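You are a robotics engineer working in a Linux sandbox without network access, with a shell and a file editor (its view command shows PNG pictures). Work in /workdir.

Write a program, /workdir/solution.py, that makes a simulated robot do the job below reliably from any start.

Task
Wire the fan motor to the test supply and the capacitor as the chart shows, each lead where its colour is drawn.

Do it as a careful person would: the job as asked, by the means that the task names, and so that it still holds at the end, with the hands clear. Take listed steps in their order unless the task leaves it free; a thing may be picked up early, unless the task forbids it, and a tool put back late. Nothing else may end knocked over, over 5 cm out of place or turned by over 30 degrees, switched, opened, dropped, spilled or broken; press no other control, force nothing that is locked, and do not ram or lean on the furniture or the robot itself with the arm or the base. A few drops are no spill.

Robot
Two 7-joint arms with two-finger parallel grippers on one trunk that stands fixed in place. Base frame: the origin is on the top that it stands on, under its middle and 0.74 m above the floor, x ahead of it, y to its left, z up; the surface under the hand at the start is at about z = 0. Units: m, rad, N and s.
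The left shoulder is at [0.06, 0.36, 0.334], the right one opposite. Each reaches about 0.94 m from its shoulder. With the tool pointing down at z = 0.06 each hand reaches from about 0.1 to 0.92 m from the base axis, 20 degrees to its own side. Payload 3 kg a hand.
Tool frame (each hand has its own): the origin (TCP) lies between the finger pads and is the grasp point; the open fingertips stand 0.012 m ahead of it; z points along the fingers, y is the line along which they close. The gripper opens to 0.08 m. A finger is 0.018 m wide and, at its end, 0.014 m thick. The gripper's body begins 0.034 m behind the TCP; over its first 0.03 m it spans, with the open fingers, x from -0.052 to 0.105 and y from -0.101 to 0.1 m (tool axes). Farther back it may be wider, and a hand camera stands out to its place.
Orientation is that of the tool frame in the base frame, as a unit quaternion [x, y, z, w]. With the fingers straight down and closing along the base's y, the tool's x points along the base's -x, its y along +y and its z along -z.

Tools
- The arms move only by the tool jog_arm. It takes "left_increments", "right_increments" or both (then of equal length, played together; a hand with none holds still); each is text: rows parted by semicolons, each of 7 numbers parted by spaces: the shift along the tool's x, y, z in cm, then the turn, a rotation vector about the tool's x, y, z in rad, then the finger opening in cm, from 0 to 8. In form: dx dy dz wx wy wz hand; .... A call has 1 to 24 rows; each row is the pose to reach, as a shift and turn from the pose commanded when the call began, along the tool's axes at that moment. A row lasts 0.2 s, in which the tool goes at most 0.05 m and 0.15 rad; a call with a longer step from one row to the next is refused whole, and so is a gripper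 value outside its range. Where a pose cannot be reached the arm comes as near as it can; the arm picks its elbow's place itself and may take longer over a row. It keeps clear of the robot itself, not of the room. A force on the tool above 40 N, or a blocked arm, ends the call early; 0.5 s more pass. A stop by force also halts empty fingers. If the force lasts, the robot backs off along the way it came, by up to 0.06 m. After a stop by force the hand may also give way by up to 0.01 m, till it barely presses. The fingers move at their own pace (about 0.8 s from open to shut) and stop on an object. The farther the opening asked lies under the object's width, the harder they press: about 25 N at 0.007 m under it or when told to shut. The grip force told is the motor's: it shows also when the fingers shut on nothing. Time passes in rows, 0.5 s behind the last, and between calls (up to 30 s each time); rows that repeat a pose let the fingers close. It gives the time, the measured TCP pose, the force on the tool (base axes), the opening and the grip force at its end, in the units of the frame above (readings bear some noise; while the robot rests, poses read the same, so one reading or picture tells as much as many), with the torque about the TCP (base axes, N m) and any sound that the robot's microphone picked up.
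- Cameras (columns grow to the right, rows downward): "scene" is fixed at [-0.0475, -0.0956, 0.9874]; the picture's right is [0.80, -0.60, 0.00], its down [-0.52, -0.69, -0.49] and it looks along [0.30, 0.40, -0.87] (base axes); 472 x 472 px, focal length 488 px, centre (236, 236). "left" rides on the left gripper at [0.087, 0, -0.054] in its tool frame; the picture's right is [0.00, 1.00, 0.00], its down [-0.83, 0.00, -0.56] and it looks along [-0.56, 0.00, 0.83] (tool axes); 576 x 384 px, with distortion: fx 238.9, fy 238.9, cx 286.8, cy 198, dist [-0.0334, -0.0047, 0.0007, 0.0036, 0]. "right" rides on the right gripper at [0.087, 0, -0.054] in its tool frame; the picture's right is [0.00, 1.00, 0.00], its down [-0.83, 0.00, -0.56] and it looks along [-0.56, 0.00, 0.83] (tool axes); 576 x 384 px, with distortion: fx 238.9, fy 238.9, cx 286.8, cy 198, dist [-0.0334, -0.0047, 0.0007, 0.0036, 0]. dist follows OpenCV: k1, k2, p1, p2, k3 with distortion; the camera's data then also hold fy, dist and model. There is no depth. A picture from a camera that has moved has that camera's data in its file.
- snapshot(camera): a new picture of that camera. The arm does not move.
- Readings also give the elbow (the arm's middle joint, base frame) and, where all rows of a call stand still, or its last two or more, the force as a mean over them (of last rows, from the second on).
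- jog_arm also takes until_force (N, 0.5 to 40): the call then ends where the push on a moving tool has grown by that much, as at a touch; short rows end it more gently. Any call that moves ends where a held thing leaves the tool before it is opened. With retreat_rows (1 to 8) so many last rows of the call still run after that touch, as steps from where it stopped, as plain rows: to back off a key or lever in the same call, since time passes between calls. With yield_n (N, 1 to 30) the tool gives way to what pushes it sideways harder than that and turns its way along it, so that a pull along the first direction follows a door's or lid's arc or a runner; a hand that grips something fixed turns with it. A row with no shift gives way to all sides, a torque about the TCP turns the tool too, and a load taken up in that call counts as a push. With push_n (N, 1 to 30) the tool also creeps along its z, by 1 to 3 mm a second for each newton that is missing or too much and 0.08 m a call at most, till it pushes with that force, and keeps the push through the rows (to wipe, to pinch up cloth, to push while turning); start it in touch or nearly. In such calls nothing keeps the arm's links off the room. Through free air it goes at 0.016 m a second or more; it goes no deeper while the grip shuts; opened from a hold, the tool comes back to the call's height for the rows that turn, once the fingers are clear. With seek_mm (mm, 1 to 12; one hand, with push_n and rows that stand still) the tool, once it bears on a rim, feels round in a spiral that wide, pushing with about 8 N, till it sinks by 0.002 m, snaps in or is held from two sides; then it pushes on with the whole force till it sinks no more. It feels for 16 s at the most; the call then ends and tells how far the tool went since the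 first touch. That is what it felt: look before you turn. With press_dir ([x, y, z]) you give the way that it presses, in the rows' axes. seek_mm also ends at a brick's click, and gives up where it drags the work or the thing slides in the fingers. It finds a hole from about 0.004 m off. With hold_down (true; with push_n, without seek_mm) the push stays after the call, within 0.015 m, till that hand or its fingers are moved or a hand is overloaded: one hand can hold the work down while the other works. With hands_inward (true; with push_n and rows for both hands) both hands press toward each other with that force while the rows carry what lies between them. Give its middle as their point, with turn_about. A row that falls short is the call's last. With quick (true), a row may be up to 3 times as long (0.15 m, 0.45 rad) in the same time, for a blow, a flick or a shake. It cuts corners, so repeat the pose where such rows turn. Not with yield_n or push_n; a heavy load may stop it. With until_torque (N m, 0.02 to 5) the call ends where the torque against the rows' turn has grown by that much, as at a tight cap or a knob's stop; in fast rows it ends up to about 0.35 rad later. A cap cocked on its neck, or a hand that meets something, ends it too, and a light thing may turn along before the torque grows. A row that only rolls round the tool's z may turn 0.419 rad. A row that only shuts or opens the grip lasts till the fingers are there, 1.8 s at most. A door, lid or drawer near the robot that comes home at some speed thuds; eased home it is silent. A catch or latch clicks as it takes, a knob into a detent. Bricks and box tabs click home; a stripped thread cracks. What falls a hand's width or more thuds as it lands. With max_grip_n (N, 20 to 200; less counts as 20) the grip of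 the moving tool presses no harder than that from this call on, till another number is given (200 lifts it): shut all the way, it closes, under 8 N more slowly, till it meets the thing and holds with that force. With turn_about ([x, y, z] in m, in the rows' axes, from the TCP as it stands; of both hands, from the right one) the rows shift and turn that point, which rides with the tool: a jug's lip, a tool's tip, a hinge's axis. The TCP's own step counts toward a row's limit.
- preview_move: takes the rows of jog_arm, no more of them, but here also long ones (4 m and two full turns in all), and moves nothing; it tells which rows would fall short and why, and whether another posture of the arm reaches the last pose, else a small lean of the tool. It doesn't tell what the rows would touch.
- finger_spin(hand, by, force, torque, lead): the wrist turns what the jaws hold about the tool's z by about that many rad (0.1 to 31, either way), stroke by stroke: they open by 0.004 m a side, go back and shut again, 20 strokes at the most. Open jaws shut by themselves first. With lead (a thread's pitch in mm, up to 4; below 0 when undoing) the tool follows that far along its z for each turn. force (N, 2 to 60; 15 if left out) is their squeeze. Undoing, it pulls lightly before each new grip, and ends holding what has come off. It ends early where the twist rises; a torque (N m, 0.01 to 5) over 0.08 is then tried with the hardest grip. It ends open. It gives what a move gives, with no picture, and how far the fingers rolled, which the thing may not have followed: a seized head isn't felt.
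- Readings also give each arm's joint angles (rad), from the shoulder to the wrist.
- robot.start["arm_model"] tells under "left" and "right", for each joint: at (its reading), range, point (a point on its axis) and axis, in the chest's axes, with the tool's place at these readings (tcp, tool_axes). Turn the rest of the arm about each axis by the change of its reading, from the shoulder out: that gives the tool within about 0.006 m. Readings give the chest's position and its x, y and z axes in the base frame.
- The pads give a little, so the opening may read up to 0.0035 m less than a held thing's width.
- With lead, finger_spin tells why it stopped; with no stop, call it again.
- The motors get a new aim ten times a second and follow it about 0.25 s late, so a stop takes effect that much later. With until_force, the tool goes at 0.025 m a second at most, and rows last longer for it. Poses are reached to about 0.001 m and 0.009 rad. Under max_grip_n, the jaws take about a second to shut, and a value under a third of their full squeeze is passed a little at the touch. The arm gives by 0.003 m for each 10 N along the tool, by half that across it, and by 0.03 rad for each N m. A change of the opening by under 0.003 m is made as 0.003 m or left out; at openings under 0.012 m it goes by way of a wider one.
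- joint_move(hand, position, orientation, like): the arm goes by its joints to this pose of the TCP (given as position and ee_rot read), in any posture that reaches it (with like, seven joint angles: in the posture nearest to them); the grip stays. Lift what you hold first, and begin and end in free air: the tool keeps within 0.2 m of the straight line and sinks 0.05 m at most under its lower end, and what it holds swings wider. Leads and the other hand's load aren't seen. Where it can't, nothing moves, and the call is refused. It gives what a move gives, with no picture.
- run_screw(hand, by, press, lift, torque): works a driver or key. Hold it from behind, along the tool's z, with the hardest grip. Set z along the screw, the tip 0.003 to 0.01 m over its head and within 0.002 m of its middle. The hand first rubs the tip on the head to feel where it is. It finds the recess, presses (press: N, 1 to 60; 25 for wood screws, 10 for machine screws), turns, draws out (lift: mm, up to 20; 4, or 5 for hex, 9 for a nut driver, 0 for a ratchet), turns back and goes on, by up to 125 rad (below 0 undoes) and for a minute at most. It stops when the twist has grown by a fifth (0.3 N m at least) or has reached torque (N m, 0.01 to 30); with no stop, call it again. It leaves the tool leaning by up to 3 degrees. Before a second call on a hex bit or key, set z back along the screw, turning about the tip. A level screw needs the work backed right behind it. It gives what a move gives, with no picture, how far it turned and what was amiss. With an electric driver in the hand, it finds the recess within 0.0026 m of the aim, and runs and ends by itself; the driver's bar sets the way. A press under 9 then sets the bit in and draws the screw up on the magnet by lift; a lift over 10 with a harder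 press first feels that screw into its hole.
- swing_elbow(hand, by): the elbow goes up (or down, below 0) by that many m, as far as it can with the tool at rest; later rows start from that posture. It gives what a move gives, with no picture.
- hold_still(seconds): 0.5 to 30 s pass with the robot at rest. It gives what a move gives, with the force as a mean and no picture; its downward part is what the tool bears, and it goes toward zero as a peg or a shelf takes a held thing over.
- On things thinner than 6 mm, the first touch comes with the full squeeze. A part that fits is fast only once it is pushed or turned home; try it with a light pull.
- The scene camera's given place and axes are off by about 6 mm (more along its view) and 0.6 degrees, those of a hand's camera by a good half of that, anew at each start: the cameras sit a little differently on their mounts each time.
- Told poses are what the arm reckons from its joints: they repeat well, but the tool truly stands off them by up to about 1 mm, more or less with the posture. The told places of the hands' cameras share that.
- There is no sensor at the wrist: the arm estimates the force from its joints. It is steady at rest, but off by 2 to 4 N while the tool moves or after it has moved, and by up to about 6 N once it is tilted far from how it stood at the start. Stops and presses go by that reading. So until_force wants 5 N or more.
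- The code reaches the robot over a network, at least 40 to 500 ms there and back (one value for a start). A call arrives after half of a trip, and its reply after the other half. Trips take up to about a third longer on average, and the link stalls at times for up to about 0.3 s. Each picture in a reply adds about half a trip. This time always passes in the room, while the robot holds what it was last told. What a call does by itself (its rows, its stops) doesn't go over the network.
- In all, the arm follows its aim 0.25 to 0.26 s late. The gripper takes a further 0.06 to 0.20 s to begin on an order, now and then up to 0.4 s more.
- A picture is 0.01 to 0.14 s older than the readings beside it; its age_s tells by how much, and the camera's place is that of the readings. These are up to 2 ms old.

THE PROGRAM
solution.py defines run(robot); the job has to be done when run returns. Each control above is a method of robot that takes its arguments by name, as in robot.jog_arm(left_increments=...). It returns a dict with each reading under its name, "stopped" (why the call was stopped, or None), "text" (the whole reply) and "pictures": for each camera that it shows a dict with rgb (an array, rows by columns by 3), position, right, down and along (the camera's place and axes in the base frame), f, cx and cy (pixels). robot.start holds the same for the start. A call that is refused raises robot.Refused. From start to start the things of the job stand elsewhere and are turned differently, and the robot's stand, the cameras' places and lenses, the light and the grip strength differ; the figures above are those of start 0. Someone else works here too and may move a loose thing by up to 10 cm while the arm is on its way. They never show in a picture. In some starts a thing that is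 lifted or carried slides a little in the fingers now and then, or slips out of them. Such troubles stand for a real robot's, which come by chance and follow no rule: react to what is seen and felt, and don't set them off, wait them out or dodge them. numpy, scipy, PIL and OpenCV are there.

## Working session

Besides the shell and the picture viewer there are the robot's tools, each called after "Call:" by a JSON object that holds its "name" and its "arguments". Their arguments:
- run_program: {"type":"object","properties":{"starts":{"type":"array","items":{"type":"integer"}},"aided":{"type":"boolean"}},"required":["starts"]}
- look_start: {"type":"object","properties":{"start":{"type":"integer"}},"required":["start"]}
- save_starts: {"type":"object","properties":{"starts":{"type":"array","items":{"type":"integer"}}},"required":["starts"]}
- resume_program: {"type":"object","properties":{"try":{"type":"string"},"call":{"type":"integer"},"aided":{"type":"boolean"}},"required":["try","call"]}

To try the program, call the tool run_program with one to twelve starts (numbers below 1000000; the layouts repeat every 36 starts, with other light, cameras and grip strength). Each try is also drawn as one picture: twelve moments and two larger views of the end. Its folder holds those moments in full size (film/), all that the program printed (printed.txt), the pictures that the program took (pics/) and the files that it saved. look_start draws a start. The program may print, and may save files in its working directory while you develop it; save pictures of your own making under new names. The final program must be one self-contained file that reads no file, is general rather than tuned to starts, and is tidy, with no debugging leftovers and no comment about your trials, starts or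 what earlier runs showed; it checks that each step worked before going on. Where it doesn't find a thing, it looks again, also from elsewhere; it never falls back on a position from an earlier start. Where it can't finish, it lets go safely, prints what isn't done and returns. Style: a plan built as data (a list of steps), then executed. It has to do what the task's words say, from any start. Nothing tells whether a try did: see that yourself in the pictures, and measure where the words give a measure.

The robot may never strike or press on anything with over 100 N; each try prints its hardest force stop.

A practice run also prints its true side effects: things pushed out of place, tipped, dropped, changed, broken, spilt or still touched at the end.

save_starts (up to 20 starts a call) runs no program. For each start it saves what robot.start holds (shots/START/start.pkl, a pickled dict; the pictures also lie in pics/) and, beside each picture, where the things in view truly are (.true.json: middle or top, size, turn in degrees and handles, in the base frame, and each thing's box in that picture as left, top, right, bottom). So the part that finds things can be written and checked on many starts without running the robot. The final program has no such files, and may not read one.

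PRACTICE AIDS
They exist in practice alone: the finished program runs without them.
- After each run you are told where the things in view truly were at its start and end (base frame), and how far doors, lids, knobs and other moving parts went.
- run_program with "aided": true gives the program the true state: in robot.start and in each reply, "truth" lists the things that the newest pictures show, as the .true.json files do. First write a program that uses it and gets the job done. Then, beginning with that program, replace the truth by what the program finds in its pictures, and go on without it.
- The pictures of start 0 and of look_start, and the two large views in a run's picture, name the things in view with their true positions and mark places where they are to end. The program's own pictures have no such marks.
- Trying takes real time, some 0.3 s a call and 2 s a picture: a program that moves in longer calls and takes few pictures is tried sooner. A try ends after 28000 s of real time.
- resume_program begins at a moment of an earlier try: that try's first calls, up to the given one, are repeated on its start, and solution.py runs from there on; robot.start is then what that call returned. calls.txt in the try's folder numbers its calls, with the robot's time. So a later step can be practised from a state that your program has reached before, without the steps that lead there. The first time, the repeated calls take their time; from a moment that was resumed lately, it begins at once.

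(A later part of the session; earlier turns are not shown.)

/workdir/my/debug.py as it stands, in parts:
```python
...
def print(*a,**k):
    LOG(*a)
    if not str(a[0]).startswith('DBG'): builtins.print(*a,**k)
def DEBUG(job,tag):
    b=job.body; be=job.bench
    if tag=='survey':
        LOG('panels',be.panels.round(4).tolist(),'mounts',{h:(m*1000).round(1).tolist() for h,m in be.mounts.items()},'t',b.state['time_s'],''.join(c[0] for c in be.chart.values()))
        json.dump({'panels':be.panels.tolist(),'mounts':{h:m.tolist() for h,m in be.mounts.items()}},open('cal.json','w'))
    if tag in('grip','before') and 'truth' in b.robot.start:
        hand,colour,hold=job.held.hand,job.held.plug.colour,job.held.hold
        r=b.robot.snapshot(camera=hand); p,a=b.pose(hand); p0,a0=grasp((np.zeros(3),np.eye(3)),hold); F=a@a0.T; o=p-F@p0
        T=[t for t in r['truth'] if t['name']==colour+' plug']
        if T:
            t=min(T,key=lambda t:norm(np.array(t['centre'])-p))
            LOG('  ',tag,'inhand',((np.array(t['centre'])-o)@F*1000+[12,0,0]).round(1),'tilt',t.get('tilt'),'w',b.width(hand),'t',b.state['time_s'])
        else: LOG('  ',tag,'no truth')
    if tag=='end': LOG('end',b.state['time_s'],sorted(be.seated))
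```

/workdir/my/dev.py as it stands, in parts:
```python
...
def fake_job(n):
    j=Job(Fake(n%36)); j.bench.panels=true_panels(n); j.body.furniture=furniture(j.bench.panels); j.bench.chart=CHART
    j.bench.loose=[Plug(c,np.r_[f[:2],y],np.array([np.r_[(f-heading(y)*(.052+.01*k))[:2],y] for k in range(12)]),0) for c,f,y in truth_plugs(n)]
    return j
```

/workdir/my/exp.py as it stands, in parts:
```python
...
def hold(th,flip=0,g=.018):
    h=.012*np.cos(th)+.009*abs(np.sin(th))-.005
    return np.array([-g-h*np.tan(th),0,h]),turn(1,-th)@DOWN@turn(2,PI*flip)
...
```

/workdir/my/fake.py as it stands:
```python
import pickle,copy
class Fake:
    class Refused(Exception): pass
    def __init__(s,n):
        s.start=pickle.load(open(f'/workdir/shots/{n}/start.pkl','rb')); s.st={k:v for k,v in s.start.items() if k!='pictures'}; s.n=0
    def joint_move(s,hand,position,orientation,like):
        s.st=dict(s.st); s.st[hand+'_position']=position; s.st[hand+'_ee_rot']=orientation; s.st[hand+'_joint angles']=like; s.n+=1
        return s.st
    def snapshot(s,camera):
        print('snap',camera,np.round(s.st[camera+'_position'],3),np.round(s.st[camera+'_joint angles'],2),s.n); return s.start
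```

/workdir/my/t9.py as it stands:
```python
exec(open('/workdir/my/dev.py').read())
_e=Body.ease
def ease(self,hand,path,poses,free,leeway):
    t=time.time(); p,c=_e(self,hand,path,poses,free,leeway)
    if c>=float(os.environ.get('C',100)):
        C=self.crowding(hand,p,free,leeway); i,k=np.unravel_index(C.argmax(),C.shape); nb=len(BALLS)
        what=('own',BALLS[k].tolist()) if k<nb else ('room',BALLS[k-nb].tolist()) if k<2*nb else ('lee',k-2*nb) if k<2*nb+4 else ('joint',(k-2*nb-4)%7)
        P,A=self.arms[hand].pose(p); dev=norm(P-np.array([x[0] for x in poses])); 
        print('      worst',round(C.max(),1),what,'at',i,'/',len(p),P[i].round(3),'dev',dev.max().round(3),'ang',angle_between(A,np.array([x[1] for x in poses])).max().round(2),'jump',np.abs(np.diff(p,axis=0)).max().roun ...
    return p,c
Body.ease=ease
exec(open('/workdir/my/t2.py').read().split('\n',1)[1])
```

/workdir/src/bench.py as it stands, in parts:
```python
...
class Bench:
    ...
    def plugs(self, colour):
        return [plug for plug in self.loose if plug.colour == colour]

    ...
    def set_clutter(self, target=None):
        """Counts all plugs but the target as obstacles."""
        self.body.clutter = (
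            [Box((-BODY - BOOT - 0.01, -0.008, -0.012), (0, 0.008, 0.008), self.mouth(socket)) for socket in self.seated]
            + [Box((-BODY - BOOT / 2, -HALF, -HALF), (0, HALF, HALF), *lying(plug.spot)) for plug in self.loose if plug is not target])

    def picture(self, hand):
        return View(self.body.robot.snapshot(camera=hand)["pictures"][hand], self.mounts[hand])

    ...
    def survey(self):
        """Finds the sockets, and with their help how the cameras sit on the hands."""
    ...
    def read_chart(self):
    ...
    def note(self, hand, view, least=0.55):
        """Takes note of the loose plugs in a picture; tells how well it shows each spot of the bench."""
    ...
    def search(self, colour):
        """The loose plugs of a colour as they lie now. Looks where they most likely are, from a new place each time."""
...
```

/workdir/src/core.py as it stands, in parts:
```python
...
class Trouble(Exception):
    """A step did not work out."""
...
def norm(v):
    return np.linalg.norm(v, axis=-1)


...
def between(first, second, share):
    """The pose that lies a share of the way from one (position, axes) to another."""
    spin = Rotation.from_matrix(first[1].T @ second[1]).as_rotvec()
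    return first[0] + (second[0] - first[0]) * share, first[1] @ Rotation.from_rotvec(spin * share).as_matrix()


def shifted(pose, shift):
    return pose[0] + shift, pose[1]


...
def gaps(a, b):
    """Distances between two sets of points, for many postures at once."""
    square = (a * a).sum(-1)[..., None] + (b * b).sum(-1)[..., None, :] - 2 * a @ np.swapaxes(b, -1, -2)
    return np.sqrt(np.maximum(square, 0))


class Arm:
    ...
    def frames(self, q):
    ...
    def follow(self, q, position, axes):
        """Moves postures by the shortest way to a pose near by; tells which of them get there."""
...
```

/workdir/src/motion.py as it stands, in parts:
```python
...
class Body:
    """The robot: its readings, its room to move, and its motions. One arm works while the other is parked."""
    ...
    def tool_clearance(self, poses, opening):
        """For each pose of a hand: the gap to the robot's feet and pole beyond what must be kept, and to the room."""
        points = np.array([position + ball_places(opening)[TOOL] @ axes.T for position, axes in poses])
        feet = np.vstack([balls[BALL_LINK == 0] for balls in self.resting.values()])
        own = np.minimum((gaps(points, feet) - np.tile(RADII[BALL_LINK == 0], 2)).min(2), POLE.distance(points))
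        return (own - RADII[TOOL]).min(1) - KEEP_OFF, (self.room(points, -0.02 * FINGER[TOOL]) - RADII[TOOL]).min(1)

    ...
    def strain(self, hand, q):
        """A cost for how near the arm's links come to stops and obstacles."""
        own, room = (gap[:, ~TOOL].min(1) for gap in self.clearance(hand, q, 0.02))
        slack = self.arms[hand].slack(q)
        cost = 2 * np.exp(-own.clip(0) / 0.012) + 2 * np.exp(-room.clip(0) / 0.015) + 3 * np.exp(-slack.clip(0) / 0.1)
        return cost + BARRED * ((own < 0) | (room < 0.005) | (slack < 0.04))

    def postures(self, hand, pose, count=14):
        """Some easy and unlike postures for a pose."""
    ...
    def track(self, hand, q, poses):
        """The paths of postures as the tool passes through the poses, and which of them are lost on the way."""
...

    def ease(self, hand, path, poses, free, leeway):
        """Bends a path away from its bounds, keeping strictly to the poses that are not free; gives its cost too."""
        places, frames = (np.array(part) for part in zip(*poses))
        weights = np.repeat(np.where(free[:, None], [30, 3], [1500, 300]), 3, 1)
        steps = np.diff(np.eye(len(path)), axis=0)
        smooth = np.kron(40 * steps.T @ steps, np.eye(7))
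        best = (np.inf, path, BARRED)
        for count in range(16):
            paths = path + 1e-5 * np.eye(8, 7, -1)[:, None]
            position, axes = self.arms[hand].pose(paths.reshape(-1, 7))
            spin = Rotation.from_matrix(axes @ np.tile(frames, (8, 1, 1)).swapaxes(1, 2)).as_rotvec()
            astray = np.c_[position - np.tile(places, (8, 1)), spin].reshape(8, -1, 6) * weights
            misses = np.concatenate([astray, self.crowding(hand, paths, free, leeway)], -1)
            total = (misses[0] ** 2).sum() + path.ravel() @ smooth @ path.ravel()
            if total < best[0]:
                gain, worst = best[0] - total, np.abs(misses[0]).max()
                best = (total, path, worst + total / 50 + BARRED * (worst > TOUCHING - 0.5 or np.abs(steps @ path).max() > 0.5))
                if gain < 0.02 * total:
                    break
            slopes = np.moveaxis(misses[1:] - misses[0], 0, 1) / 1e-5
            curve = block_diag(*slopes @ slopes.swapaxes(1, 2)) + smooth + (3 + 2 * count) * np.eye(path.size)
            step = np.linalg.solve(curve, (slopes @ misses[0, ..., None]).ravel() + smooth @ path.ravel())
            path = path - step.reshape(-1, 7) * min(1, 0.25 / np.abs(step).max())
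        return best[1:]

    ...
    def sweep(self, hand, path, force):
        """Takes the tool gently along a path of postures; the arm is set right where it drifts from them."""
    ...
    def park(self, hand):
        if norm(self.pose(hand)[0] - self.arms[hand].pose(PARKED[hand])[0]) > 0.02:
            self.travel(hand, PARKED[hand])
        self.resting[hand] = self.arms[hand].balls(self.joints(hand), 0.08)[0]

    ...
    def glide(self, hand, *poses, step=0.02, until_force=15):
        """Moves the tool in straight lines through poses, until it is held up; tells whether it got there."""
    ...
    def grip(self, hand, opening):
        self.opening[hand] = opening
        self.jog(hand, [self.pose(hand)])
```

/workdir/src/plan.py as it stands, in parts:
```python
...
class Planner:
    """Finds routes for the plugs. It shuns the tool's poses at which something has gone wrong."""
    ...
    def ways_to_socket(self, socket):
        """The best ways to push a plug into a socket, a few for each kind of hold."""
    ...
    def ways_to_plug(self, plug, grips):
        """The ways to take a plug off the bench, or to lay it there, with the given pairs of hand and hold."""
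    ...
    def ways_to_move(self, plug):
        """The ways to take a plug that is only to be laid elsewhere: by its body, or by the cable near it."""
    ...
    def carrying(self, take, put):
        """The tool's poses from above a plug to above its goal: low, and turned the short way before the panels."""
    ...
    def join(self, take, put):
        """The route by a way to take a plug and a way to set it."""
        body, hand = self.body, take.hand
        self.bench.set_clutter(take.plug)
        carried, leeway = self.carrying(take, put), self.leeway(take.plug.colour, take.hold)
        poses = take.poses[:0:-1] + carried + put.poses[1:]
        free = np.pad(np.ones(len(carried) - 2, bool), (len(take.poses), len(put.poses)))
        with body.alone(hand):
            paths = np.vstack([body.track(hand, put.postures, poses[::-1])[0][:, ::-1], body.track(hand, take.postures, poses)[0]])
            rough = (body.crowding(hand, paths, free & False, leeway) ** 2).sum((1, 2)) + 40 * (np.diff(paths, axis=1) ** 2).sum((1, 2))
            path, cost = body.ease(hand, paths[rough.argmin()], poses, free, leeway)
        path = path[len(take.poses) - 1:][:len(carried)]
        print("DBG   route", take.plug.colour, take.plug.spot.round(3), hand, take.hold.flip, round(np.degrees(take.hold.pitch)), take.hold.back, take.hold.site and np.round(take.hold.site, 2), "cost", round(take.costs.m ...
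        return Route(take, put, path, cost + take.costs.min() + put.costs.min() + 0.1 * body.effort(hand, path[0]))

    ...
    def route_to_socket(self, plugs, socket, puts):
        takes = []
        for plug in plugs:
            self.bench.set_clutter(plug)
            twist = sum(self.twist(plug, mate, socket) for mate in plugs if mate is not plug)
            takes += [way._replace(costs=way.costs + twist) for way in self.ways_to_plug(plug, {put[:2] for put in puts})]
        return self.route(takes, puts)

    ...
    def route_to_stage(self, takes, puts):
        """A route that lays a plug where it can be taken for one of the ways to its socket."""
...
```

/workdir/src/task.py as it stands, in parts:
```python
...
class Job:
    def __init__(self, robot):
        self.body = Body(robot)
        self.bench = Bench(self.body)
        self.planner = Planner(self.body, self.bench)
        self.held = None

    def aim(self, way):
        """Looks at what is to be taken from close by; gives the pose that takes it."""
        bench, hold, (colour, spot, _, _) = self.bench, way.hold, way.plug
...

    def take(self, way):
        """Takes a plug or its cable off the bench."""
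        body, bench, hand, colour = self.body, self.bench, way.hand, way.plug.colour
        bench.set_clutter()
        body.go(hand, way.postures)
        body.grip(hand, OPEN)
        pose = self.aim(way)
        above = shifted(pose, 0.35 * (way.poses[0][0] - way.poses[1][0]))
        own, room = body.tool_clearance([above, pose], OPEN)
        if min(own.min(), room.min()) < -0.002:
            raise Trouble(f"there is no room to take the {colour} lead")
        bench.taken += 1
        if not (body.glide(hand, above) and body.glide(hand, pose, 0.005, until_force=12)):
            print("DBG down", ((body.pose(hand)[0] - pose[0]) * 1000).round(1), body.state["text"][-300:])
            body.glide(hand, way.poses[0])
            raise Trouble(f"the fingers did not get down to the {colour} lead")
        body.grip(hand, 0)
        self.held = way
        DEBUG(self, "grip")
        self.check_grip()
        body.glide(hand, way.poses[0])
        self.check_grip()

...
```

```bash
cd /workdir && python - <<'E'
s=open('src/motion.py').read()
s=s.replace("""            path = path - step.reshape(-1, 7) * min(1, 0.25 / np.abs(step).max())
""","""            path = path - step.reshape(-1, 7) * min(1, 0.3 / np.abs(step).max())
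            path[~free] = self.arms[hand].follow(path[~free], places[~free], frames[~free])[0]
""")
s=s.replace("for count in range(16):\n            paths","for count in range(24):\n            paths")
s=s.replace("if gain < 0.02 * total:","if gain < 0.01 * total:")
s=s.replace("(3 + 2 * count) * np.eye(path.size)","(1 + count) * np.eye(path.size)")
open('src/motion.py','w').write(s)
E
export OMP_NUM_THREADS=1; V=1 python my/t9.py 16 | cut -c1-170 | awk '/^[A-Z]+ [0-9]/{n=0} n++<9'
```

```text
FEED 0.0
      worst 4.8 ('joint', np.int64(3)) at 18 / 20 [0.212 0.243 0.051] dev 0.036 ang 0.15 jump 0.61 17 t 0.1
DBG   route yellow [0.107 0.226 2.025] left 0 10 0.02 None cost 0.8 1.3 107.1 17
DBG   route yellow [0.107 0.226 2.025] left 0 10 0.016 None cost 1.1 1.4 2.9 17
LINK 1.8
      worst 53.3 ('joint', np.int64(4)) at 29 / 31 [0.216 0.472 0.051] dev 0.066 ang 0.69 jump 1.71 28 t 0.62
DBG   route yellow [0.06  0.203 2.025] left 0 10 0.016 None cost 0.6 1.5 282.0 28
      worst 7.0 ('own', [5.0, 0.0, 0.095, -0.05, 0.033]) at 0 / 31 [0.067 0.187 0.016] dev 0.133 ang 1.09 jump 1.09 20 t 0.73
DBG   route yellow [0.06  0.203 2.025] left 0 10 0.016 None cost 0.6 1.6 122.1 28
      worst 42.8 ('joint', np.int64(3)) at 0 / 31 [0.068 0.185 0.017] dev 0.185 ang 0.79 jump 1.45 19 t 0.45
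DBG   route yellow [0.06  0.203 2.025] left 0 18 0.016 None cost 2.0 1.0 1030.8 28
      worst 26.3 ('joint', np.int64(2)) at 18 / 31 [0.255 0.213 0.111] dev 0.2 ang 0.96 jump 1.42 11 t 0.56
DBG   route yellow [0.06  0.203 2.025] left 1 35 0.012 None cost 3.7 2.0 279.6 28
OUT 13.5
      worst 7.0 ('own', [6.0, 0.0, 0.0, 0.0, 0.048]) at 17 / 20 [0.214 0.203 0.087] dev 0.021 ang 0.4 jump 1.09 17 t 0.29
DBG   route blue [0.154 0.149 2.042] left 1 20 0.016 None cost 3.0 1.2 114.0 17
DBG   route blue [0.154 0.149 2.042] left 0 10 0.016 None cost 3.8 0.8 2.9 17
DBG   route blue [0.154 0.149 2.042] right 1 20 0.016 None cost 3.7 1.4 0.5 17
START 15.8
      worst 44.2 ('joint', np.int64(6)) at 26 / 29 [0.217 0.432 0.086] dev 0.109 ang 1.13 jump 1.59 25 t 0.36
DBG   route blue [0.145 0.135 2.094] left 1 6 0.016 None cost 0.9 3.9 254.9 26
      worst 7.0 ('own', [6.0, 0.088, 0.048, 0.0, 0.045]) at 26 / 29 [0.219 0.426 0.084] dev 0.023 ang 0.34 jump 0.57 0 t 0.24
DBG   route blue [0.145 0.135 2.094] left 1 0 0.02 None cost 0.5 6.2 111.2 26
      worst 39.3 ('joint', np.int64(6)) at 28 / 30 [0.217 0.432 0.051] dev 0.104 ang 0.77 jump 0.94 27 t 0.54
DBG   route blue [0.22  0.11  2.094] left 1 6 0.016 None cost 3.7 3.9 221.4 27
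      worst 20.2 ('joint', np.int64(4)) at 0 / 30 [0.23  0.093 0.014] dev 0.048 ang 1.36 jump 0.7 1 t 0.22
DBG   route blue [0.22  0.11  2.094] left 1 0 0.02 None cost 3.6 6.2 154.5 27
NEUTRAL 21.2
DBG   route black [ 0.145  0.659 -1.292] left 1 35 0.016 None cost 0.1 0.8 0.8 14
COMMON 21.8
      worst 4.1 ('joint', np.int64(3)) at 17 / 20 [0.214 0.552 0.087] dev 0.028 ang 0.14 jump 0.23 17 t 0.13
DBG   route black [ 0.095  0.645 -1.292] left 1 20 0.016 None cost 0.1 0.6 105.3 17
      worst 4.4 ('joint', np.int64(3)) at 17 / 20 [0.213 0.552 0.088] dev 0.025 ang 0.14 jump 0.28 17 t 0.12
DBG   route black [ 0.095  0.645 -1.292] left 0 25 0.016 None cost 0.1 0.5 105.9 17
      worst 4.7 ('joint', np.int64(3)) at 17 / 20 [0.21  0.552 0.088] dev 0.041 ang 0.13 jump 0.22 17 t 0.11
DBG   route black [ 0.095  0.645 -1.292] left 1 35 0.016 None cost 0.0 0.4 105.9 17
      worst 4.6 ('joint', np.int64(3)) at 17 / 20 [0.211 0.552 0.088] dev 0.041 ang 0.14 jump 0.24 17 t 0.1
DBG   route black [ 0.095  0.645 -1.292] left 0 31 0.016 None cost 0.2 0.6 105.9 17
LIVE 27.7
DBG   route red [ 0.199  0.705 -1.065] left 1 35 0.016 None cost 2.1 0.4 0.3 12
MAIN 28.4
      worst 6.4 ('joint', np.int64(3)) at 19 / 22 [0.216 0.512 0.086] dev 0.054 ang 0.27 jump 0.34 19 t 0.21
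DBG   route red [ 0.245  0.73  -1.065] left 0 10 0.016 None cost 0.3 2.0 108.8 19
      worst 6.8 ('joint', np.int64(3)) at 19 / 22 [0.215 0.512 0.087] dev 0.056 ang 0.24 jump 0.34 19 t 0.28
DBG   route red [ 0.245  0.73  -1.065] left 0 18 0.016 None cost 0.1 2.0 109.2 19
      worst 7.2 ('joint', np.int64(3)) at 19 / 22 [0.209 0.512 0.088] dev 0.061 ang 0.21 jump 0.33 19 t 0.24
DBG   route red [ 0.245  0.73  -1.065] left 0 25 0.02 None cost 0.0 2.7 109.8 19
      worst 7.3 ('joint', np.int64(3)) at 20 / 23 [0.21  0.512 0.088] dev 0.055 ang 0.22 jump 0.39 19 t 0.18
DBG   route red [ 0.245  0.73  -1.065] left 1 35 0.016 None cost 0.7 3.9 110.1 20
```

```bash
cd /workdir && cat > my/t10.py <<'E'
exec(open('/workdir/my/dev.py').read())
P=print; print=lambda *a:None
j=fake_job(16); b=j.body; pl=j.planner; b.park('right'); 
j.bench.seated={'NEUTRAL'}; S=[p for p in j.bench.plugs('black') if p.spot[0]<.1]; j.bench.loose=S
puts=pl.ways_to_socket('COMMON'); takes=pl.ways_to_plug(S[0],{p[:2] for p in puts})
put=[p for p in puts if p.hand=='left' and p.hold.flip==0 and abs(p.hold.pitch-.436)<.01][0]; take=[t for t in takes if t[:2]==put[:2]][0]
P(b.arms['left'].range.T); P(np.c_[put.postures,put.costs].round(2)); P(np.c_[take.postures,take.costs].round(2))
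carried=pl.carrying(take,put); poses = take.poses[:0:-1] + carried + put.poses[1:]
paths,_=b.track('left',put.postures,poses[::-1]); P(paths[0].round(2))
E
python my/t10.py
```

```text
[[-2.8623 -1.7279 -2.8623  0.1047 -2.8623 -0.576  -3.6477]
 [ 2.8623  1.7279  2.8623  3.0369  2.8623  3.1241  2.0769]]
[[-2.63  0.43  1.08  2.84 -2.63 -0.12  1.04  2.02]
 [ 0.51 -0.43 -2.06  2.84 -2.63 -0.12  1.04  2.02]
 [ 0.47 -0.43 -2.11  2.89 -2.37 -0.1   0.69  2.47]
 [-2.68  0.43  1.03  2.89 -2.37 -0.1   0.69  2.47]
 [ 0.46 -0.46 -1.51  2.88  2.4  -0.1  -3.51  2.57]
 [-2.69  0.46  1.63  2.88  2.4  -0.1  -3.51  2.57]
 [ 0.39 -0.44 -1.37  2.95  2.13 -0.07 -3.15  3.31]
 [-2.75  0.44  1.77  2.95  2.13 -0.07 -3.15  3.31]
 [-2.76  0.44  1.02  2.96 -2.1  -0.06  0.33  3.45]]
[[ 0.02 -1.16 -1.79  2.56 -1.09  1.29 -2.08  0.68]
 [ 0.12 -0.79 -1.87  2.59 -0.82  1.01 -2.26  0.69]
 [-0.56  0.29 -0.92  2.63  0.51  0.84 -3.24  0.91]
 [ 0.32 -0.46 -2.    2.63 -0.45  0.82 -2.53  0.71]
 [ 2.33 -0.22  2.45  2.64  0.39  0.8  -3.15  0.84]
 [-1.21  0.17 -0.32  2.65  0.27  0.77 -3.06  0.73]
 [-1.7   0.16  0.15  2.65  0.15  0.75 -2.97  0.74]
 [-2.42  0.24  0.81  2.65 -0.09  0.75 -2.79  0.73]
 [ 0.72 -0.24 -2.33  2.65 -0.09  0.75 -2.79  0.73]
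 [-0.27  0.49 -1.17  2.6   0.75  0.96 -3.42  1.58]
 [-2.73  0.38  1.07  2.64 -0.33  0.78 -2.62  1.45]
 [ 2.75 -0.38  2.07  2.62  0.63  0.89 -3.33  1.63]]
[[-2.4   0.58  0.91  2.79 -2.63  0.03  1.05]
 [-2.48  0.57  0.89  2.8  -2.7  -0.01  1.03]
 [-2.63  0.43  1.08  2.83 -2.64 -0.12  1.05]
 [-2.68  0.4   1.07  2.81 -2.67 -0.18  1.03]
 [-2.68  0.39  1.02  2.77 -2.7  -0.23  1.02]
 [-2.66  0.4   0.96  2.72 -2.73 -0.28  1.02]
 [-2.63  0.41  0.89  2.66 -2.77 -0.32  1.02]
 [-2.6   0.42  0.83  2.61 -2.8  -0.36  1.02]
 [-2.57  0.44  0.78  2.55 -2.84 -0.41  1.03]
 [-2.51  0.46  0.74  2.49 -2.9  -0.45  1.02]
 [-2.45  0.5   0.71  2.43 -2.98 -0.51  1.  ]
 [-2.39  0.53  0.69  2.37 -3.06 -0.58  0.97]
 [-2.34  0.57  0.68  2.31 -3.14 -0.64  0.94]
 [-2.3   0.61  0.67  2.26 -3.21 -0.69  0.9 ]
 [-2.26  0.64  0.66  2.21 -3.27 -0.74  0.86]
 [-2.22  0.68  0.66  2.17 -3.34 -0.78  0.81]
 [-2.18  0.71  0.66  2.13 -3.4  -0.82  0.76]
 [-2.15  0.74  0.66  2.1  -3.47 -0.86  0.71]
 [-2.12  0.77  0.66  2.07 -3.53 -0.9   0.66]
 [-2.06  0.85  0.6   2.11 -3.59 -0.77  0.71]]
```

```bash
cd /workdir && python - <<'E'
s=open('src/motion.py').read()
s=s.replace('''    def ease(self, hand, path, poses, free, leeway):
        """Bends a path away from its bounds, keeping strictly to the poses that are not free; gives its cost too."""
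''','''    def thread(self, hand, poses):
        """A rough path of postures through poses; it passes over those that are out of reach."""
        layers = {i: self.arms[hand].postures(*pose, 72) for i, pose in enumerate(poses) if i % 2 or i in (0, len(poses) - 1)}
        paths, totals, passed = None, None, []
        for i, q in layers.items():
            if not len(q):
                continue
            costs = 2 * np.minimum(self.strain(hand, q), 15)
            if passed:
                sums = totals + 40 * gaps(q, paths[:, -1]) ** 2 / (i - passed[-1])
                paths, totals = np.concatenate([paths[sums.argmin(1)], q[:, None]], 1), sums.min(1) + costs
            else:
                paths, totals = q[:, None], costs
            passed.append(i)
        return np.array([np.interp(np.arange(len(poses)), passed, joint) for joint in paths[totals.argmin()].T]).T

    def ease(self, hand, poses, free, leeway):
        """A path of postures that keeps off its bounds, and strictly to the poses that are not free; and its cost."""
        path = self.thread(hand, poses)
''')
s=s.replace('''        for count in range(24):
            paths = path + 1e-5''','''        for count in range(24):
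            path[~free] = self.arms[hand].follow(path[~free], places[~free], frames[~free])[0]
            paths = path + 1e-5''')
s=s.replace("""np.abs(step).max())
            path[~free] = self.arms[hand].follow(path[~free], places[~free], frames[~free])[0]
""","np.abs(step).max())\n")
open('src/motion.py','w').write(s)
s=open('src/plan.py').read()
a=s.index("            paths = np.vstack([body.track(hand, put.postures"); b=s.index("        path = path[len(take.poses) - 1:]")
s=s[:a]+"            path, cost = body.ease(hand, poses, free, leeway)\n"+s[b:]
open('src/plan.py','w').write(s)
s=open('my/t9.py').read()
s=s.replace("hand,path,poses","hand,poses").replace("('joint',(k-2*nb-4)%7)","('joint',int(k-2*nb-4)%7)")
open('my/t9.py','w').write(s)
E
export OMP_NUM_THREADS=1; V=1 python my/t9.py 16 | cut -c1-170 | awk '/^[A-Z]+ [0-9]/{n=0} n++<9'
```

```text
FEED 0.0
DBG   route yellow [0.107 0.226 2.025] left 0 10 0.02 None cost 0.8 1.3 2.9 17
LINK 1.5
      worst 3.9 ('own', [6.0, 0.088, 0.02, 0.0, 0.047]) at 28 / 31 [0.216 0.472 0.086] dev 0.075 ang 0.27 jump 0.42 0 t 0.36
DBG   route yellow [0.06  0.203 2.025] left 0 10 0.016 None cost 0.6 1.5 108.1 28
      worst 2.4 ('joint', 2) at 0 / 31 [0.067 0.187 0.016] dev 0.071 ang 1.99 jump 0.89 16 t 0.62
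DBG   route yellow [0.06  0.203 2.025] left 0 10 0.016 None cost 0.6 1.6 112.1 28
      worst 2.8 ('joint', 5) at 1 / 31 [0.076 0.169 0.074] dev 0.077 ang 1.98 jump 0.89 18 t 0.52
DBG   route yellow [0.06  0.203 2.025] left 0 18 0.016 None cost 2.0 1.0 111.7 28
      worst 5.2 ('own', [5.0, 0.0, 0.082, 0.0, 0.05]) at 0 / 31 [0.068 0.185 0.017] dev 0.093 ang 2.01 jump 1.25 0 t 0.59
DBG   route yellow [0.06  0.203 2.025] left 1 35 0.012 None cost 3.7 2.0 118.8 28
OUT 9.8
DBG   route blue [0.154 0.149 2.042] left 1 20 0.016 None cost 3.0 1.2 3.9 17
DBG   route blue [0.154 0.149 2.042] left 0 10 0.016 None cost 3.8 0.8 2.7 17
DBG   route blue [0.154 0.149 2.042] right 1 20 0.016 None cost 3.7 1.4 0.4 17
START 12.1
      worst 3.9 ('joint', 3) at 1 / 29 [0.153 0.12  0.075] dev 0.07 ang 0.35 jump 1.11 0 t 0.45
DBG   route blue [0.145 0.135 2.094] left 1 6 0.016 None cost 0.9 3.9 110.8 26
      worst 11.0 ('own', [5.0, 0.0, 0.09, -0.08, 0.033]) at 1 / 29 [0.155 0.118 0.074] dev 0.124 ang 0.59 jump 0.6 18 t 0.45
DBG   route blue [0.145 0.135 2.094] left 1 0 0.02 None cost 0.5 6.2 131.0 26
DBG   route blue [0.22  0.11  2.094] left 1 6 0.016 None cost 3.7 3.9 5.2 27
DBG   route blue [0.2   0.173 2.042] left 0 15 0.0 [-0.06 -0.    0.  ] cost 3.5 0.0 0.3 6
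NEUTRAL 14.9
DBG   route black [ 0.145  0.659 -1.292] left 1 35 0.016 None cost 0.1 0.8 3.3 14
DBG   route black [ 0.145  0.659 -1.292] left 0 31 0.02 None cost 0.2 1.4 3.3 14
DBG   route black [ 0.145  0.659 -1.292] left 1 35 0.016 None cost 0.1 0.2 2.1 14
COMMON 16.0
DBG   route black [ 0.095  0.645 -1.292] left 1 20 0.016 None cost 0.1 0.6 1.9 17
LIVE 16.9
DBG   route red [ 0.199  0.705 -1.065] left 1 35 0.016 None cost 2.1 0.4 0.3 12
MAIN 17.5
DBG   route red [ 0.245  0.73  -1.065] left 0 10 0.016 None cost 0.3 2.0 1.8 19
16 (0, 0)         l0/10R:5      l1/40m15:3    r1/20F:6      l0/15c7:4     l1/35R:3      l1/20:3       l1/35F:3      l0/10:4       18
```

```bash
cd /workdir && export OMP_NUM_THREADS=1; (python my/t2.py 0 1 3 5 6 7 8 9 12 13 14 15 2 11 > my/a.txt 2>&1 &  python my/t2.py 17 18 19 20 21 22 23 24 26 28 30 31 33 34 35 > my/b.txt 2>&1; wait); cat my/a.txt my/b.txt | cut -c1-3,17-
```

```text
 0   r0/10R:5      l1/0m5:3      l1/15Fc7:5    l1/15c14:7    ?             ?             l1/35F:3      l0/10:4       9
 1   r1/35F:8      r0/25m10:5    l0/10F:6      l1/6:10       l1/35R:3      l1/20:3       l1/35F:3      l0/10:4       13
 3   ?             ?             l0/10F:6      l1/20m5:1     l1/35R:3      l1/20:3       l1/20F:3      l1/20:5       7
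 5   ?             ?             l1/20F:6      l1/6:9        l1/35R:3      l1/20:3       l1/35F:3      l0/18:4       6
 6   r1/35R:6      l1/20:7       l1/20F:6      l1/6:9        l1/35F:5      l1/15c4:8     l1/20F:3      l0/10:4       11
 7   l0/10R:6      l0/0m6:3      l0/10F:6      l1/6:9        ?             ?             ?             ?             8
 8   r1/20R:4      l1/35:8       l0/10F:6      l1/6:9        l1/35F:5      --0           l1/20F:3      l0/10:4       11
 9   ?             ?             ?             ?             ?             ?             l1/35F:5      l0/10:4       2
12   l0/10R:3      l0/10:8       l0/10F:5      l1/6:9        ?             ?             l1/35F:3      l0/10:4       7
13   ?             ?             l0/10F:6      l1/6:9        l1/35R:3      l1/20:3       l1/35F:5      l0/15c4:6     7
14   ?             ?             l1/20F:6      l1/6:9        l1/35R:2      l1/20:3       l1/20F:3      l0/10:4       7
15   r0/10F:7      l1/20:7       l0/10F:5      l1/20m11:0    l1/35:3       ?             ?             ?             10
 2   l1/-25m5:7    ?             l1/12F:7      l0/25m4:4     l1/35R:2      l0/10:4       l1/35:1       ?             9
11   l0/10R:5      --5           l0/10F:5      r1/0:7        ?             ?             l1/35F:3      --27          15
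17   l0/10R:5      r0/25m7:3     l1/20:4       ?             l1/35R:2      l1/20:3       l1/35F:3      l0/10:5       13
18   r1/20R:4      l0/10:7       l0/10F:6      l1/6:8        l1/35R:2      l1/20:3       l1/35F:4      l0/10:4       11
19   r1/35R:4      r1/0c8:11     l1/20F:6      l1/6:8        l1/20R:3      l1/20:3       l1/20F:4      l0/10:4       10
20   l1/15c14:6    ?             ?             ?             l1/35R:2      l1/20:3       l1/20F:3      l0/10:4       5
21   ?             ?             l1/20F:6      l1/6:8        l1/35R:4      l1/20:3       l1/35F:3      l0/18:4       7
22   ?             ?             l1/20F:6      l1/6:9        ?             ?             l1/35:1       ?             4
23   r0/25R:5      l0/-20m3:2    l1/20F:7      l0/25m6:4     ?             ?             l1/20F:3      l0/10:4       9
24   r1/20R:7      l1/20:8       r1/35F:5      l1/6:8        ?             ?             l1/20F:3      l0/10:4       8
26   l0/10F:7      l0/15c11:6    l1/20F:6      l1/20m7:4     l1/35:2       ?             l1/20F:3      l0/10:4       12
28   r1/20R:5      l0/10:8       l0/10F:5      l1/6:9        l1/35R:2      l1/35:3       l1/35F:3      l0/25:6       9
30   r1/20R:4      l1/20:6       l0/10F:6      l1/6:9        l1/35:2       ?             l1/35F:3      l0/10:4       10
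31   r1/20F:7      l1/15c6:5     l1/20R:9      l1/40m7:1     ?             ?             l1/35F:3      l0/18:4       9
33   ?             ?             l0/10R:3      l1/0m4:7      l1/35R:5      l1/20:6       l1/0Fc5:4     l1/15c7:5     9
34   ?             ?             l0/10F:6      l1/0m6:4      l1/35F:4      l1/15c8:4     l0/31F:4      l0/18:4       9
35   l1/40Fm3:1    l1/0c6:6      l0/10F:6      l1/6:9        l1/20F:5      l1/20:3       l1/20F:3      l0/10:4       11
```

```bash
cd /workdir && python - <<'E'
s=open('src/task.py').read()
a=s.index("    def take(self, way):")
s=s[:a]+'''    def take(self, route):
        """Takes a plug or its cable off the bench."""
        body, bench, way = self.body, self.bench, route.take
        hand, colour = way.hand, way.plug.colour
        bench.set_clutter()
        body.go(hand, route.path[0])
        body.grip(hand, OPEN)
        pose = self.aim(way)
        above = shifted(pose, 0.35 * (way.poses[0][0] - way.poses[1][0]))
        own, room = body.tool_clearance([above, pose], OPEN)
        if min(own.min(), room.min()) < -0.002:
            raise Trouble(f"there is no room to take the {colour} lead")
        bench.taken += 1
        if body.glide(hand, above):
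            body.glide(hand, pose, step=0.005, until_force=12)
        self.offset = (body.pose(hand)[0] - pose[0]) @ pose[1]
        if norm(self.offset) > 0.0045:
            print("DBG down", (self.offset * 1000).round(1), body.state[hand + "_ft_force"], body.state["stopped"])
            body.glide(hand, way.poses[0], until_force=30)
            raise Trouble(f"the fingers did not get down to the {colour} lead")
        body.grip(hand, 0)
        self.held = route
        DEBUG(self, "grip")
        self.check_grip()
        body.glide(hand, way.poses[0], until_force=20)
        self.check_grip()

    def holding(self):
        way = self.held.take
        width = self.body.width(way.hand)
        return 0.001 < width < 0.007 if way.hold.site else 0.0105 < width < 0.0145

    def check_grip(self):
        if not self.holding():
            print("DBG width", self.body.width(self.held.take.hand))
            raise Trouble(f"the fingers do not hold the {self.held.take.plug.colour} lead")

    def carry(self, path):
        self.body.sweep(self.held.take.hand, path, 18)
        self.check_grip()

    def release(self, away):
        hand = self.held.take.hand
        self.body.grip(hand, AJAR)
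        self.held = None
        self.body.glide(hand, away, until_force=25)

    def lay(self, way):
        """Lays what is held on the bench, and looks how it came to lie."""
        if self.body.glide(way.hand, between(*way.poses, 0.7)):
            self.body.glide(way.hand, between(*way.poses, 0.98), step=0.005, until_force=8)
        self.bench.loose = [way.plug if plug is self.held.take.plug else plug for plug in self.bench.loose]
        self.release(way.poses[0])
        self.bench.note(way.hand, self.bench.picture(way.hand))

    def push_in(self, socket, way):
        body, hand = self.body, way.hand
        gate, before, home = (shifted(pose, pose[1] @ self.offset) for pose in way.poses)
        if not (body.glide(hand, before, step=0.005, until_force=12) or body.glide(hand, before, until_force=12)):
            print("DBG before", ((body.pose(hand)[0] - before[0]) * 1000).round(1), body.state["text"][-300:])
            body.glide(hand, gate, until_force=25)
            raise Trouble(f"the hand did not get before {socket}")
        DEBUG(self, "before")
        reply = body.jog(hand, [body.pose(hand)] * 3, push_n=30, seek_mm=4, press_dir=(EX @ body.pose(hand)[1]).tolist())
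        print("DBG push", socket, ((body.pose(hand)[0] - home[0]) * 1000).round(1), "snap" in reply["text"], (reply["stopped"] or "")[28:90])
        if "snap" not in reply["text"]:
            body.glide(hand, before, gate, step=0.005, until_force=35)
            raise Trouble(f"the plug did not snap into {socket}")
        self.release(shifted(body.pose(hand), gate[0] - before[0] - 0.008 * EX))
        self.bench.seated.add(socket)

    def let_go(self):
        """Lays what the hand still holds back where it came from, or else on what is under it."""
        body, (way, _, path, _) = self.body, self.held
        try:
            self.check_grip()
            passed = norm(body.arms[way.hand].pose(path)[0] - body.pose(way.hand)[0]).argmin()
            self.carry(path[passed::-1])
            self.lay(way)
        except Trouble:
            pose = body.pose(way.hand)
            if self.holding():
                body.glide(way.hand, shifted(pose, (0.02 - pose[0][2]) * EZ), step=0.005, until_force=8)
            self.release(shifted(pose, max(0.075 - pose[0][2], 0) * EZ))

    def plug_in(self, socket):
        """Seats a plug of the charted colour; one that lies awkwardly is first moved into the open."""
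        bench, planner = self.bench, self.planner
        planner.failures = []
        for _ in range(8):
            at_stake = []
            try:
                plugs = bench.search(bench.chart[socket])
                puts = planner.ways_to_socket(socket)
                route = planner.route_to_socket(plugs, socket, puts)
                if not route and puts:
                    takes = sorted((way for plug in plugs for way in planner.ways_to_move(plug)), key=lambda way: way.costs.min())
                    route = planner.route_to_stage(takes, puts)
                if not route:
                    print("no way", socket, len(puts), [(plug.spot.round(3).tolist(), len(plug.cable)) for plug in plugs])
                    break
                print("DBG GO", socket, route.take.plug.spot.round(3), route.take.hand, route.take.hold, route.put.plug and route.put.plug.spot.round(3), self.body.state["time_s"])
                at_stake = route.take.poses[-1:]
                self.take(route)
                at_stake = route.put.poses[-1:]
                self.carry(route.path[1:])
                if route.put.plug is None:
                    return self.push_in(socket, route.put)
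                self.lay(route.put)
            except Trouble as why:
                print(why)
                planner.failures += at_stake
                if self.held:
                    self.let_go()
        print(f"no plug is in {socket}")


def run(robot):
    job = Job(robot)
    job.bench.survey()
    job.bench.read_chart()
    DEBUG(job, "survey")
    for socket in ("FEED", "LINK", "OUT", "START", "NEUTRAL", "COMMON", "LIVE", "MAIN"):
        job.plug_in(socket)
    for hand in HANDS:
        job.body.park(hand)
    DEBUG(job, "end")
'''
s=s.replace("        self.held = None\n\n    def aim","        self.held = None\n        self.offset = np.zeros(3)\n\n    def aim")
open('src/task.py','w').write(s)
s=open('my/debug.py').read()
s=s.replace("job.held.hand,job.held.plug.colour,job.held.hold","job.held.take.hand,job.held.take.plug.colour,job.held.take.hold")
open('my/debug.py','w').write(s)
E
```

```text
(no output)
```

Call:
{"name": "run_program", "arguments": {"starts": [0], "aided": true}}

```text
start 0: the program ran to its end; ended at 740 s after 345 calls; force stops 0; side effects: none; picture: runs/021_start0/film.png
truly, at the start (base frame, m): red patch lead middle [0.27, 0.87, 0.003]; red plug middle [0.258, 0.757, 0.007], turned -173.0 degrees; red plug middle [0.31, 0.764, 0.007], turned -173.0 degrees; yellow patch lead middle [0.097, -0.016, 0.003]; yellow plug middle [0.117, 0.096, 0.007], turned -23.0 degrees; yellow plug middle [0.165, 0.076, 0.007], turned -23.0 degrees; blue patch lead middle [0.25, 0.132, 0.003]; blue plug middle [0.178, 0.214, 0.007], turned 37.0 degrees; blue plug middle [0.219, 0.245, 0.007], turned 37.0 degrees
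truly, at the end (base frame, m): black patch lead middle [0.141, 0.594, 0.02]; black plug middle [0.248, 0.55, 0.042], turned -90.0 degrees; black plug middle [0.248, 0.625, 0.042], turned -90.0 degrees; red patch lead middle [0.161, 0.586, 0.027]; red plug middle [0.248, 0.665, 0.042], turned -90.0 degrees; red plug middle [0.248, 0.51, 0.042], turned -90.0 degrees; yellow patch lead middle [0.201, 0.355, 0.04]; yellow plug middle [0.248, 0.47, 0.042], turned -90.0 degrees; yellow plug middle [0.248, 0.245, 0.042], turned -90.0 degrees; blue patch lead middle [0.13, 0.22, 0.013]; blue plug middle [0.23, 0.23, 0.007], turned -85.0 degrees; blue plug middle [0.248, 0.205, 0.042], turned -90.0 degrees
the yellow lead is not where it was
the left arm found no way
the left arm found no way
the left arm found no way
the left arm found no way
the left arm found no way
the left arm found no way
the left arm found no way
the left arm found no way
no plug is in START
the fingers did not get down to the red lead
```

```bash
cd /workdir && grep -v "DBG   route\|DBG sweep\|DBG refused" runs/021_start0/log.txt | sed 's/Hold(flip=//;s/pitch=np.float64(\(......\)[0-9]*)/\1/;s/np.float64//g' | cut -c1-170; grep -c "DBG refused" runs/021_start0/log.txt;  grep "DBG sweep" runs/021_start0/log.txt | head -24 | cut -c1-150
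```

```text
DBG swing off left [-0.4   0.22  0.24  0.03  0.52 -0.15 -0.42]
panels [[0.2608, 0.6458], [0.2613, 0.4908], [0.2592, 0.2258]] mounts {'left': [3.7, -0.3, 6.0, 7.5, 12.6, -3.6], 'right': [-1.9, 2.2, -4.1, -0.7, -1.5, -2.7]} t 55.0 rbbr
DBG GO FEED [0.168 0.086 1.185] right 0, 0.1745, back=0.016, dip=0.004, site=None) None 61.5
DBG aim [ 2.3  2.7 -1.7]
   grip inhand [-1.3  0.4  0.9] tilt 90 w 0.0125 t 82.9
   before inhand [-0.4 -0.4 -0.1] tilt 89 w 0.0125 t 100.2
DBG push FEED [ 3.  -0.9  0.2] True ): it sank and bears again, or is held from two sides; the com
DBG GO LINK [0.148 0.233 5.805] left 0, 0.2617, back=0.0, dip=0.0058, site=((-0.08676945661854471), (-0.07340266366549307), (2.3999999999999995))) [0.12  0.16  1.571] 121
DBG aim [1.9 0.7 2.8]
   grip inhand [ 6.8 -4.5  0.9] tilt 90 w 0.0023 t 137.8
DBG GO LINK [0.047 0.16  2.449] left 0, pitch=(0.0), back=0.0, dip=0.0058, site=((-0.13969579847700436), (-0.013631017617983332), (0.5250000000000004))) [0.12  0.085 2.61
DBG aim [0.3 2.  0. ]
   grip inhand [-1.  -1.   0.1] tilt 90 w 0.0027 t 180.0
DBG GO LINK [0.096 0.023 3.396] left 0, 0.4363, back=0.016, dip=0.004, site=None) None 207.5
the yellow lead is not where it was
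DBG GO LINK [0.124 0.029 0.292] right 0, pitch=(0.0), back=0.0, dip=0.0058, site=((0.03296304535910077), (-0.001495896753737981), (3.028792653589793))) [0.145 0.11  1.571
DBG aim [ 0. -0.  0.]
   grip inhand [-5.1  1.1 -0.1] tilt 90 w 0.0023 t 244.5
DBG GO LINK [0.142 0.079 4.637] left 0, 0.3141, back=0.016, dip=0.004, site=None) None 262.9
DBG aim [1.4 1.2 1.5]
   grip inhand [-0.5 -0.3  0.2] tilt 90 w 0.0121 t 287.2
DBG swing off left [-0.39  0.01  0.34 -0.02  0.13  0.   -0.18]
   before inhand [-0.1 -0.2  0.7] tilt 99 w 0.0125 t 321.3
DBG push LINK [ 1.3 -0.8 -0.4] True : it sank and bears again, or is held from two sides; the comm
DBG GO OUT [0.17  0.222 2.217] left 1, pitch=(0.0), back=0.0, dip=0.0058, site=((-0.13728036774865288), (0.027548882634178404), (-0.22500000000000053))) [0.145 0.16  2.09
DBG aim [0.9 0.4 0. ]
   grip inhand [ 1.3  0.9 -0.1] tilt 90 w 0.0023 t 366.1
DBG GO OUT [0.219 0.183 1.818] right 1, 0.6108, back=0.016, dip=0.004, site=None) None 388.1
DBG aim [ 1.9 -2.1 -2.2]
   grip inhand [ 2.8 -0.1  0.2] tilt 90 w 0.0125 t 410.8
   before inhand [ 1.7  0.1 -0.1] tilt 90 w 0.0125 t 423.6
DBG push OUT [-1.2 -1.3  0.2] True ): it sank and bears again, or is held from two sides; the com
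DBG GO START [0.211 0.229 3.242] left 0, 0.2617, back=0.0, dip=0.0058, site=((-0.10511667852279794), (-0.08095717429382951), (1.35))) [0.22  0.11  2.094] 445.6
the left arm found no way
DBG GO START [0.211 0.229 3.242] left 0, 0.2617, back=0.0, dip=0.0058, site=((-0.10511667852279794), (-0.08095717429382951), (1.35))) [0.145 0.16  1.571] 445.6
the left arm found no way
DBG GO START [0.211 0.229 3.242] left 0, 0.2617, back=0.0, dip=0.0058, site=((-0.10511667852279794), (-0.08095717429382951), (1.35))) [0.22  0.085 2.094] 445.6
the left arm found no way
DBG GO START [0.211 0.229 3.242] left 0, 0.2617, back=0.0, dip=0.0058, site=((-0.10511667852279794), (-0.08095717429382951), (1.35))) [0.22  0.11  2.094] 445.6
the left arm found no way
DBG GO START [0.211 0.229 3.242] left 0, 0.2617, back=0.0, dip=0.0058, site=((-0.10511667852279794), (-0.08095717429382951), (1.35))) [0.295 0.085 2.618] 445.6
the left arm found no way
DBG GO START [0.211 0.229 3.242] left 0, 0.2617, back=0.0, dip=0.0058, site=((-0.10511667852279794), (-0.08095717429382951), (1.35))) [0.22  0.06  2.618] 445.6
the left arm found no way
DBG GO START [0.211 0.229 3.242] left 0, 0.2617, back=0.0, dip=0.0058, site=((-0.10511667852279794), (-0.08095717429382951), (1.35))) [0.17  0.035 2.618] 445.6
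the left arm found no way
DBG GO START [0.211 0.229 3.242] left 0, 0.2617, back=0.0, dip=0.0058, site=((-0.10511667852279794), (-0.08095717429382951), (1.35))) [0.22  0.11  2.094] 445.6
the left arm found no way
no plug is in START
DBG GO NEUTRAL [0.134 0.691 5.143] left 1, 0.6108, back=0.016, dip=0.004, site=None) None 486.7
DBG aim [-1.   0.8  0.4]
   grip inhand [ 2.2 -0.6  0.7] tilt 90 w 0.0125 t 496.6
   before inhand [2.9 0.4 0.5] tilt 90 w 0.0125 t 510.4
DBG push NEUTRAL [-2.1 -1.1  0.6] True : it sank and bears again, or is held from two sides; the comm
DBG GO COMMON [0.039 0.604 4.413] left 1, 0.6108, back=0.016, dip=0.004, site=None) None 522.8
DBG aim [0.5 0.4 0. ]
   grip inhand [ 1.7 -0.7  0.6] tilt 90 w 0.0125 t 533.6
   before inhand [ 1.8 -0.1 -0.6] tilt 90 w 0.0125 t 556.3
DBG push COMMON [-2.5 -0.9  0.3] True : it sank and bears again, or is held from two sides; the comm
DBG GO LIVE [0.26  0.745 4.821] left 1, 0.6108, back=0.016, dip=0.004, site=None) None 572.9
DBG aim [-0.6  1.5  1.7]
   grip inhand [ 1.5 -0.1  0.4] tilt 90 w 0.0125 t 589.3
   before inhand [ 1.2 -0.2 -0.3] tilt 90 w 0.0125 t 603.8
DBG push LIVE [-1.3 -0.3  0.3] True : it sank and bears again, or is held from two sides; the comm
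DBG GO MAIN [0.308 0.758 0.074] left 0, pitch=(0.0), back=0.0, dip=0.0058, site=((-0.12071814063262135), (0.013035125095540782), (-0.2250000000000003))) [0.295 0.81  0.  
DBG aim [ 0.  0. -0.]
   grip inhand [0.3 1.9 0.4] tilt 90 w 0.0027 t 633.3
DBG GO MAIN [0.249 0.805 2.895] left 1, -0.436, back=0.012, dip=0.004, site=None) [0.245 0.835 3.142] 647.3
DBG aim [0. 0. 0.]
DBG down [-0.1  1.5 -9.5] [-1.2, 0.0, 1.0] stopped in row 5 (left hand): the force on the tool changed by as much as was asked; the commanded pose now lies on the row's l
the fingers did not get down to the red lead
DBG GO MAIN [0.28  0.804 0.277] left 0, -0.698, back=0.012, dip=0.004, site=None) [0.27  0.835 0.   ] 662.6
DBG aim [ 0.9  0.4 -0.4]
   grip inhand [-1.3 -0.1  0.8] tilt 90 w 0.0121 t 674.6
DBG GO MAIN [0.268 0.84  0.524] left 0, 0.3141, back=0.016, dip=0.004, site=None) None 687.0
DBG aim [-1.3  0.4  0. ]
   grip inhand [-0.5 -0.   0.5] tilt 90 w 0.0121 t 700.2
   before inhand [-0.4  0.1  0.9] tilt 90 w 0.0121 t 723.7
DBG push MAIN [-0.7 -1.3  0.5] True : it sank and bears again, or is held from two sides; the comm
end 740.2 ['COMMON', 'FEED', 'LINK', 'LIVE', 'MAIN', 'NEUTRAL', 'OUT']
1
DBG sweep True [-0.17  0.13  0.17  0.02  0.12 -0.12 -0.12] [0.16  0.16  0.219] None
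DBG sweep True [-0.05  0.08  0.05  0.01  0.03 -0.08 -0.05] [0.166 0.185 0.19 ] None
DBG sweep True [ 0.09 -0.01 -0.06  0.02  0.17 -0.02 -0.14] [0.182 0.099 0.092] None
DBG sweep True [ 0.16 -0.01 -0.1   0.03  0.37 -0.02 -0.29] [0.182 0.143 0.094] None
DBG sweep True [ 0.08 -0.   -0.05  0.02  0.18 -0.01 -0.14] [0.19  0.189 0.092] None
DBG sweep True [ 0.07  0.   -0.06  0.01  0.13 -0.02 -0.09] [0.216 0.243 0.086] None
DBG sweep True [ 0.37  0.01 -0.42  0.03  0.18 -0.03 -0.22] [0.098 0.12  0.094] None
DBG sweep True [ 0.31 -0.   -0.35  0.04  0.2  -0.03 -0.22] [0.162 0.087 0.087] None
DBG sweep True [ 0.21 -0.02 -0.26  0.06  0.27 -0.03 -0.31] [0.195 0.075 0.075] None
DBG sweep True [ 0.09  0.01 -0.12  0.02  0.11 -0.01 -0.11] [0.224 0.058 0.081] None
DBG sweep True [ 0.13  0.03 -0.17  0.03  0.18 -0.03 -0.17] [0.247 0.028 0.072] None
DBG sweep True [-0.01  0.06  0.02 -0.   -0.04  0.06  0.01] [0.167 0.078 0.085] None
DBG sweep True [-0.02  0.08  0.03 -0.01 -0.04  0.07  0.01] [0.158 0.119 0.084] None
DBG sweep True [-0.02  0.06  0.02  0.   -0.04  0.04  0.01] [0.147 0.143 0.072] None
DBG sweep True [-0.27  0.    0.28  0.   -0.03 -0.    0.04] [0.159 0.14  0.083] None
DBG sweep True [-0.39  0.01  0.34 -0.01  0.13  0.   -0.18] [0.178 0.172 0.094] None
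DBG sweep True [-0.37  0.05  0.32 -0.02  0.17  0.01 -0.22] [0.23  0.229 0.124] None
DBG sweep True [-0.   -0.19  0.09  0.06 -0.36 -0.1   0.43] [0.273 0.375 0.114] None
DBG sweep True [-0.04 -0.11  0.08  0.04 -0.23 -0.06  0.27] [0.217 0.474 0.086] None
DBG sweep True [-0.12  0.03  0.15  0.02 -0.15 -0.02  0.15] [0.189 0.027 0.073] None
DBG sweep True [-0.08  0.07  0.07  0.02  0.01  0.06 -0.07] [0.221 0.152 0.078] None
DBG sweep True [-0.06  0.09  0.06  0.01 -0.03  0.08 -0.05] [0.204 0.178 0.084] None
DBG sweep True [-0.04  0.06  0.04  0.   -0.03  0.05 -0.01] [0.21  0.202 0.088] None
DBG sweep True [-0.02 -0.03  0.01 -0.01 -0.04  0.01  0.02] [0.132 0.71  0.088] None
```

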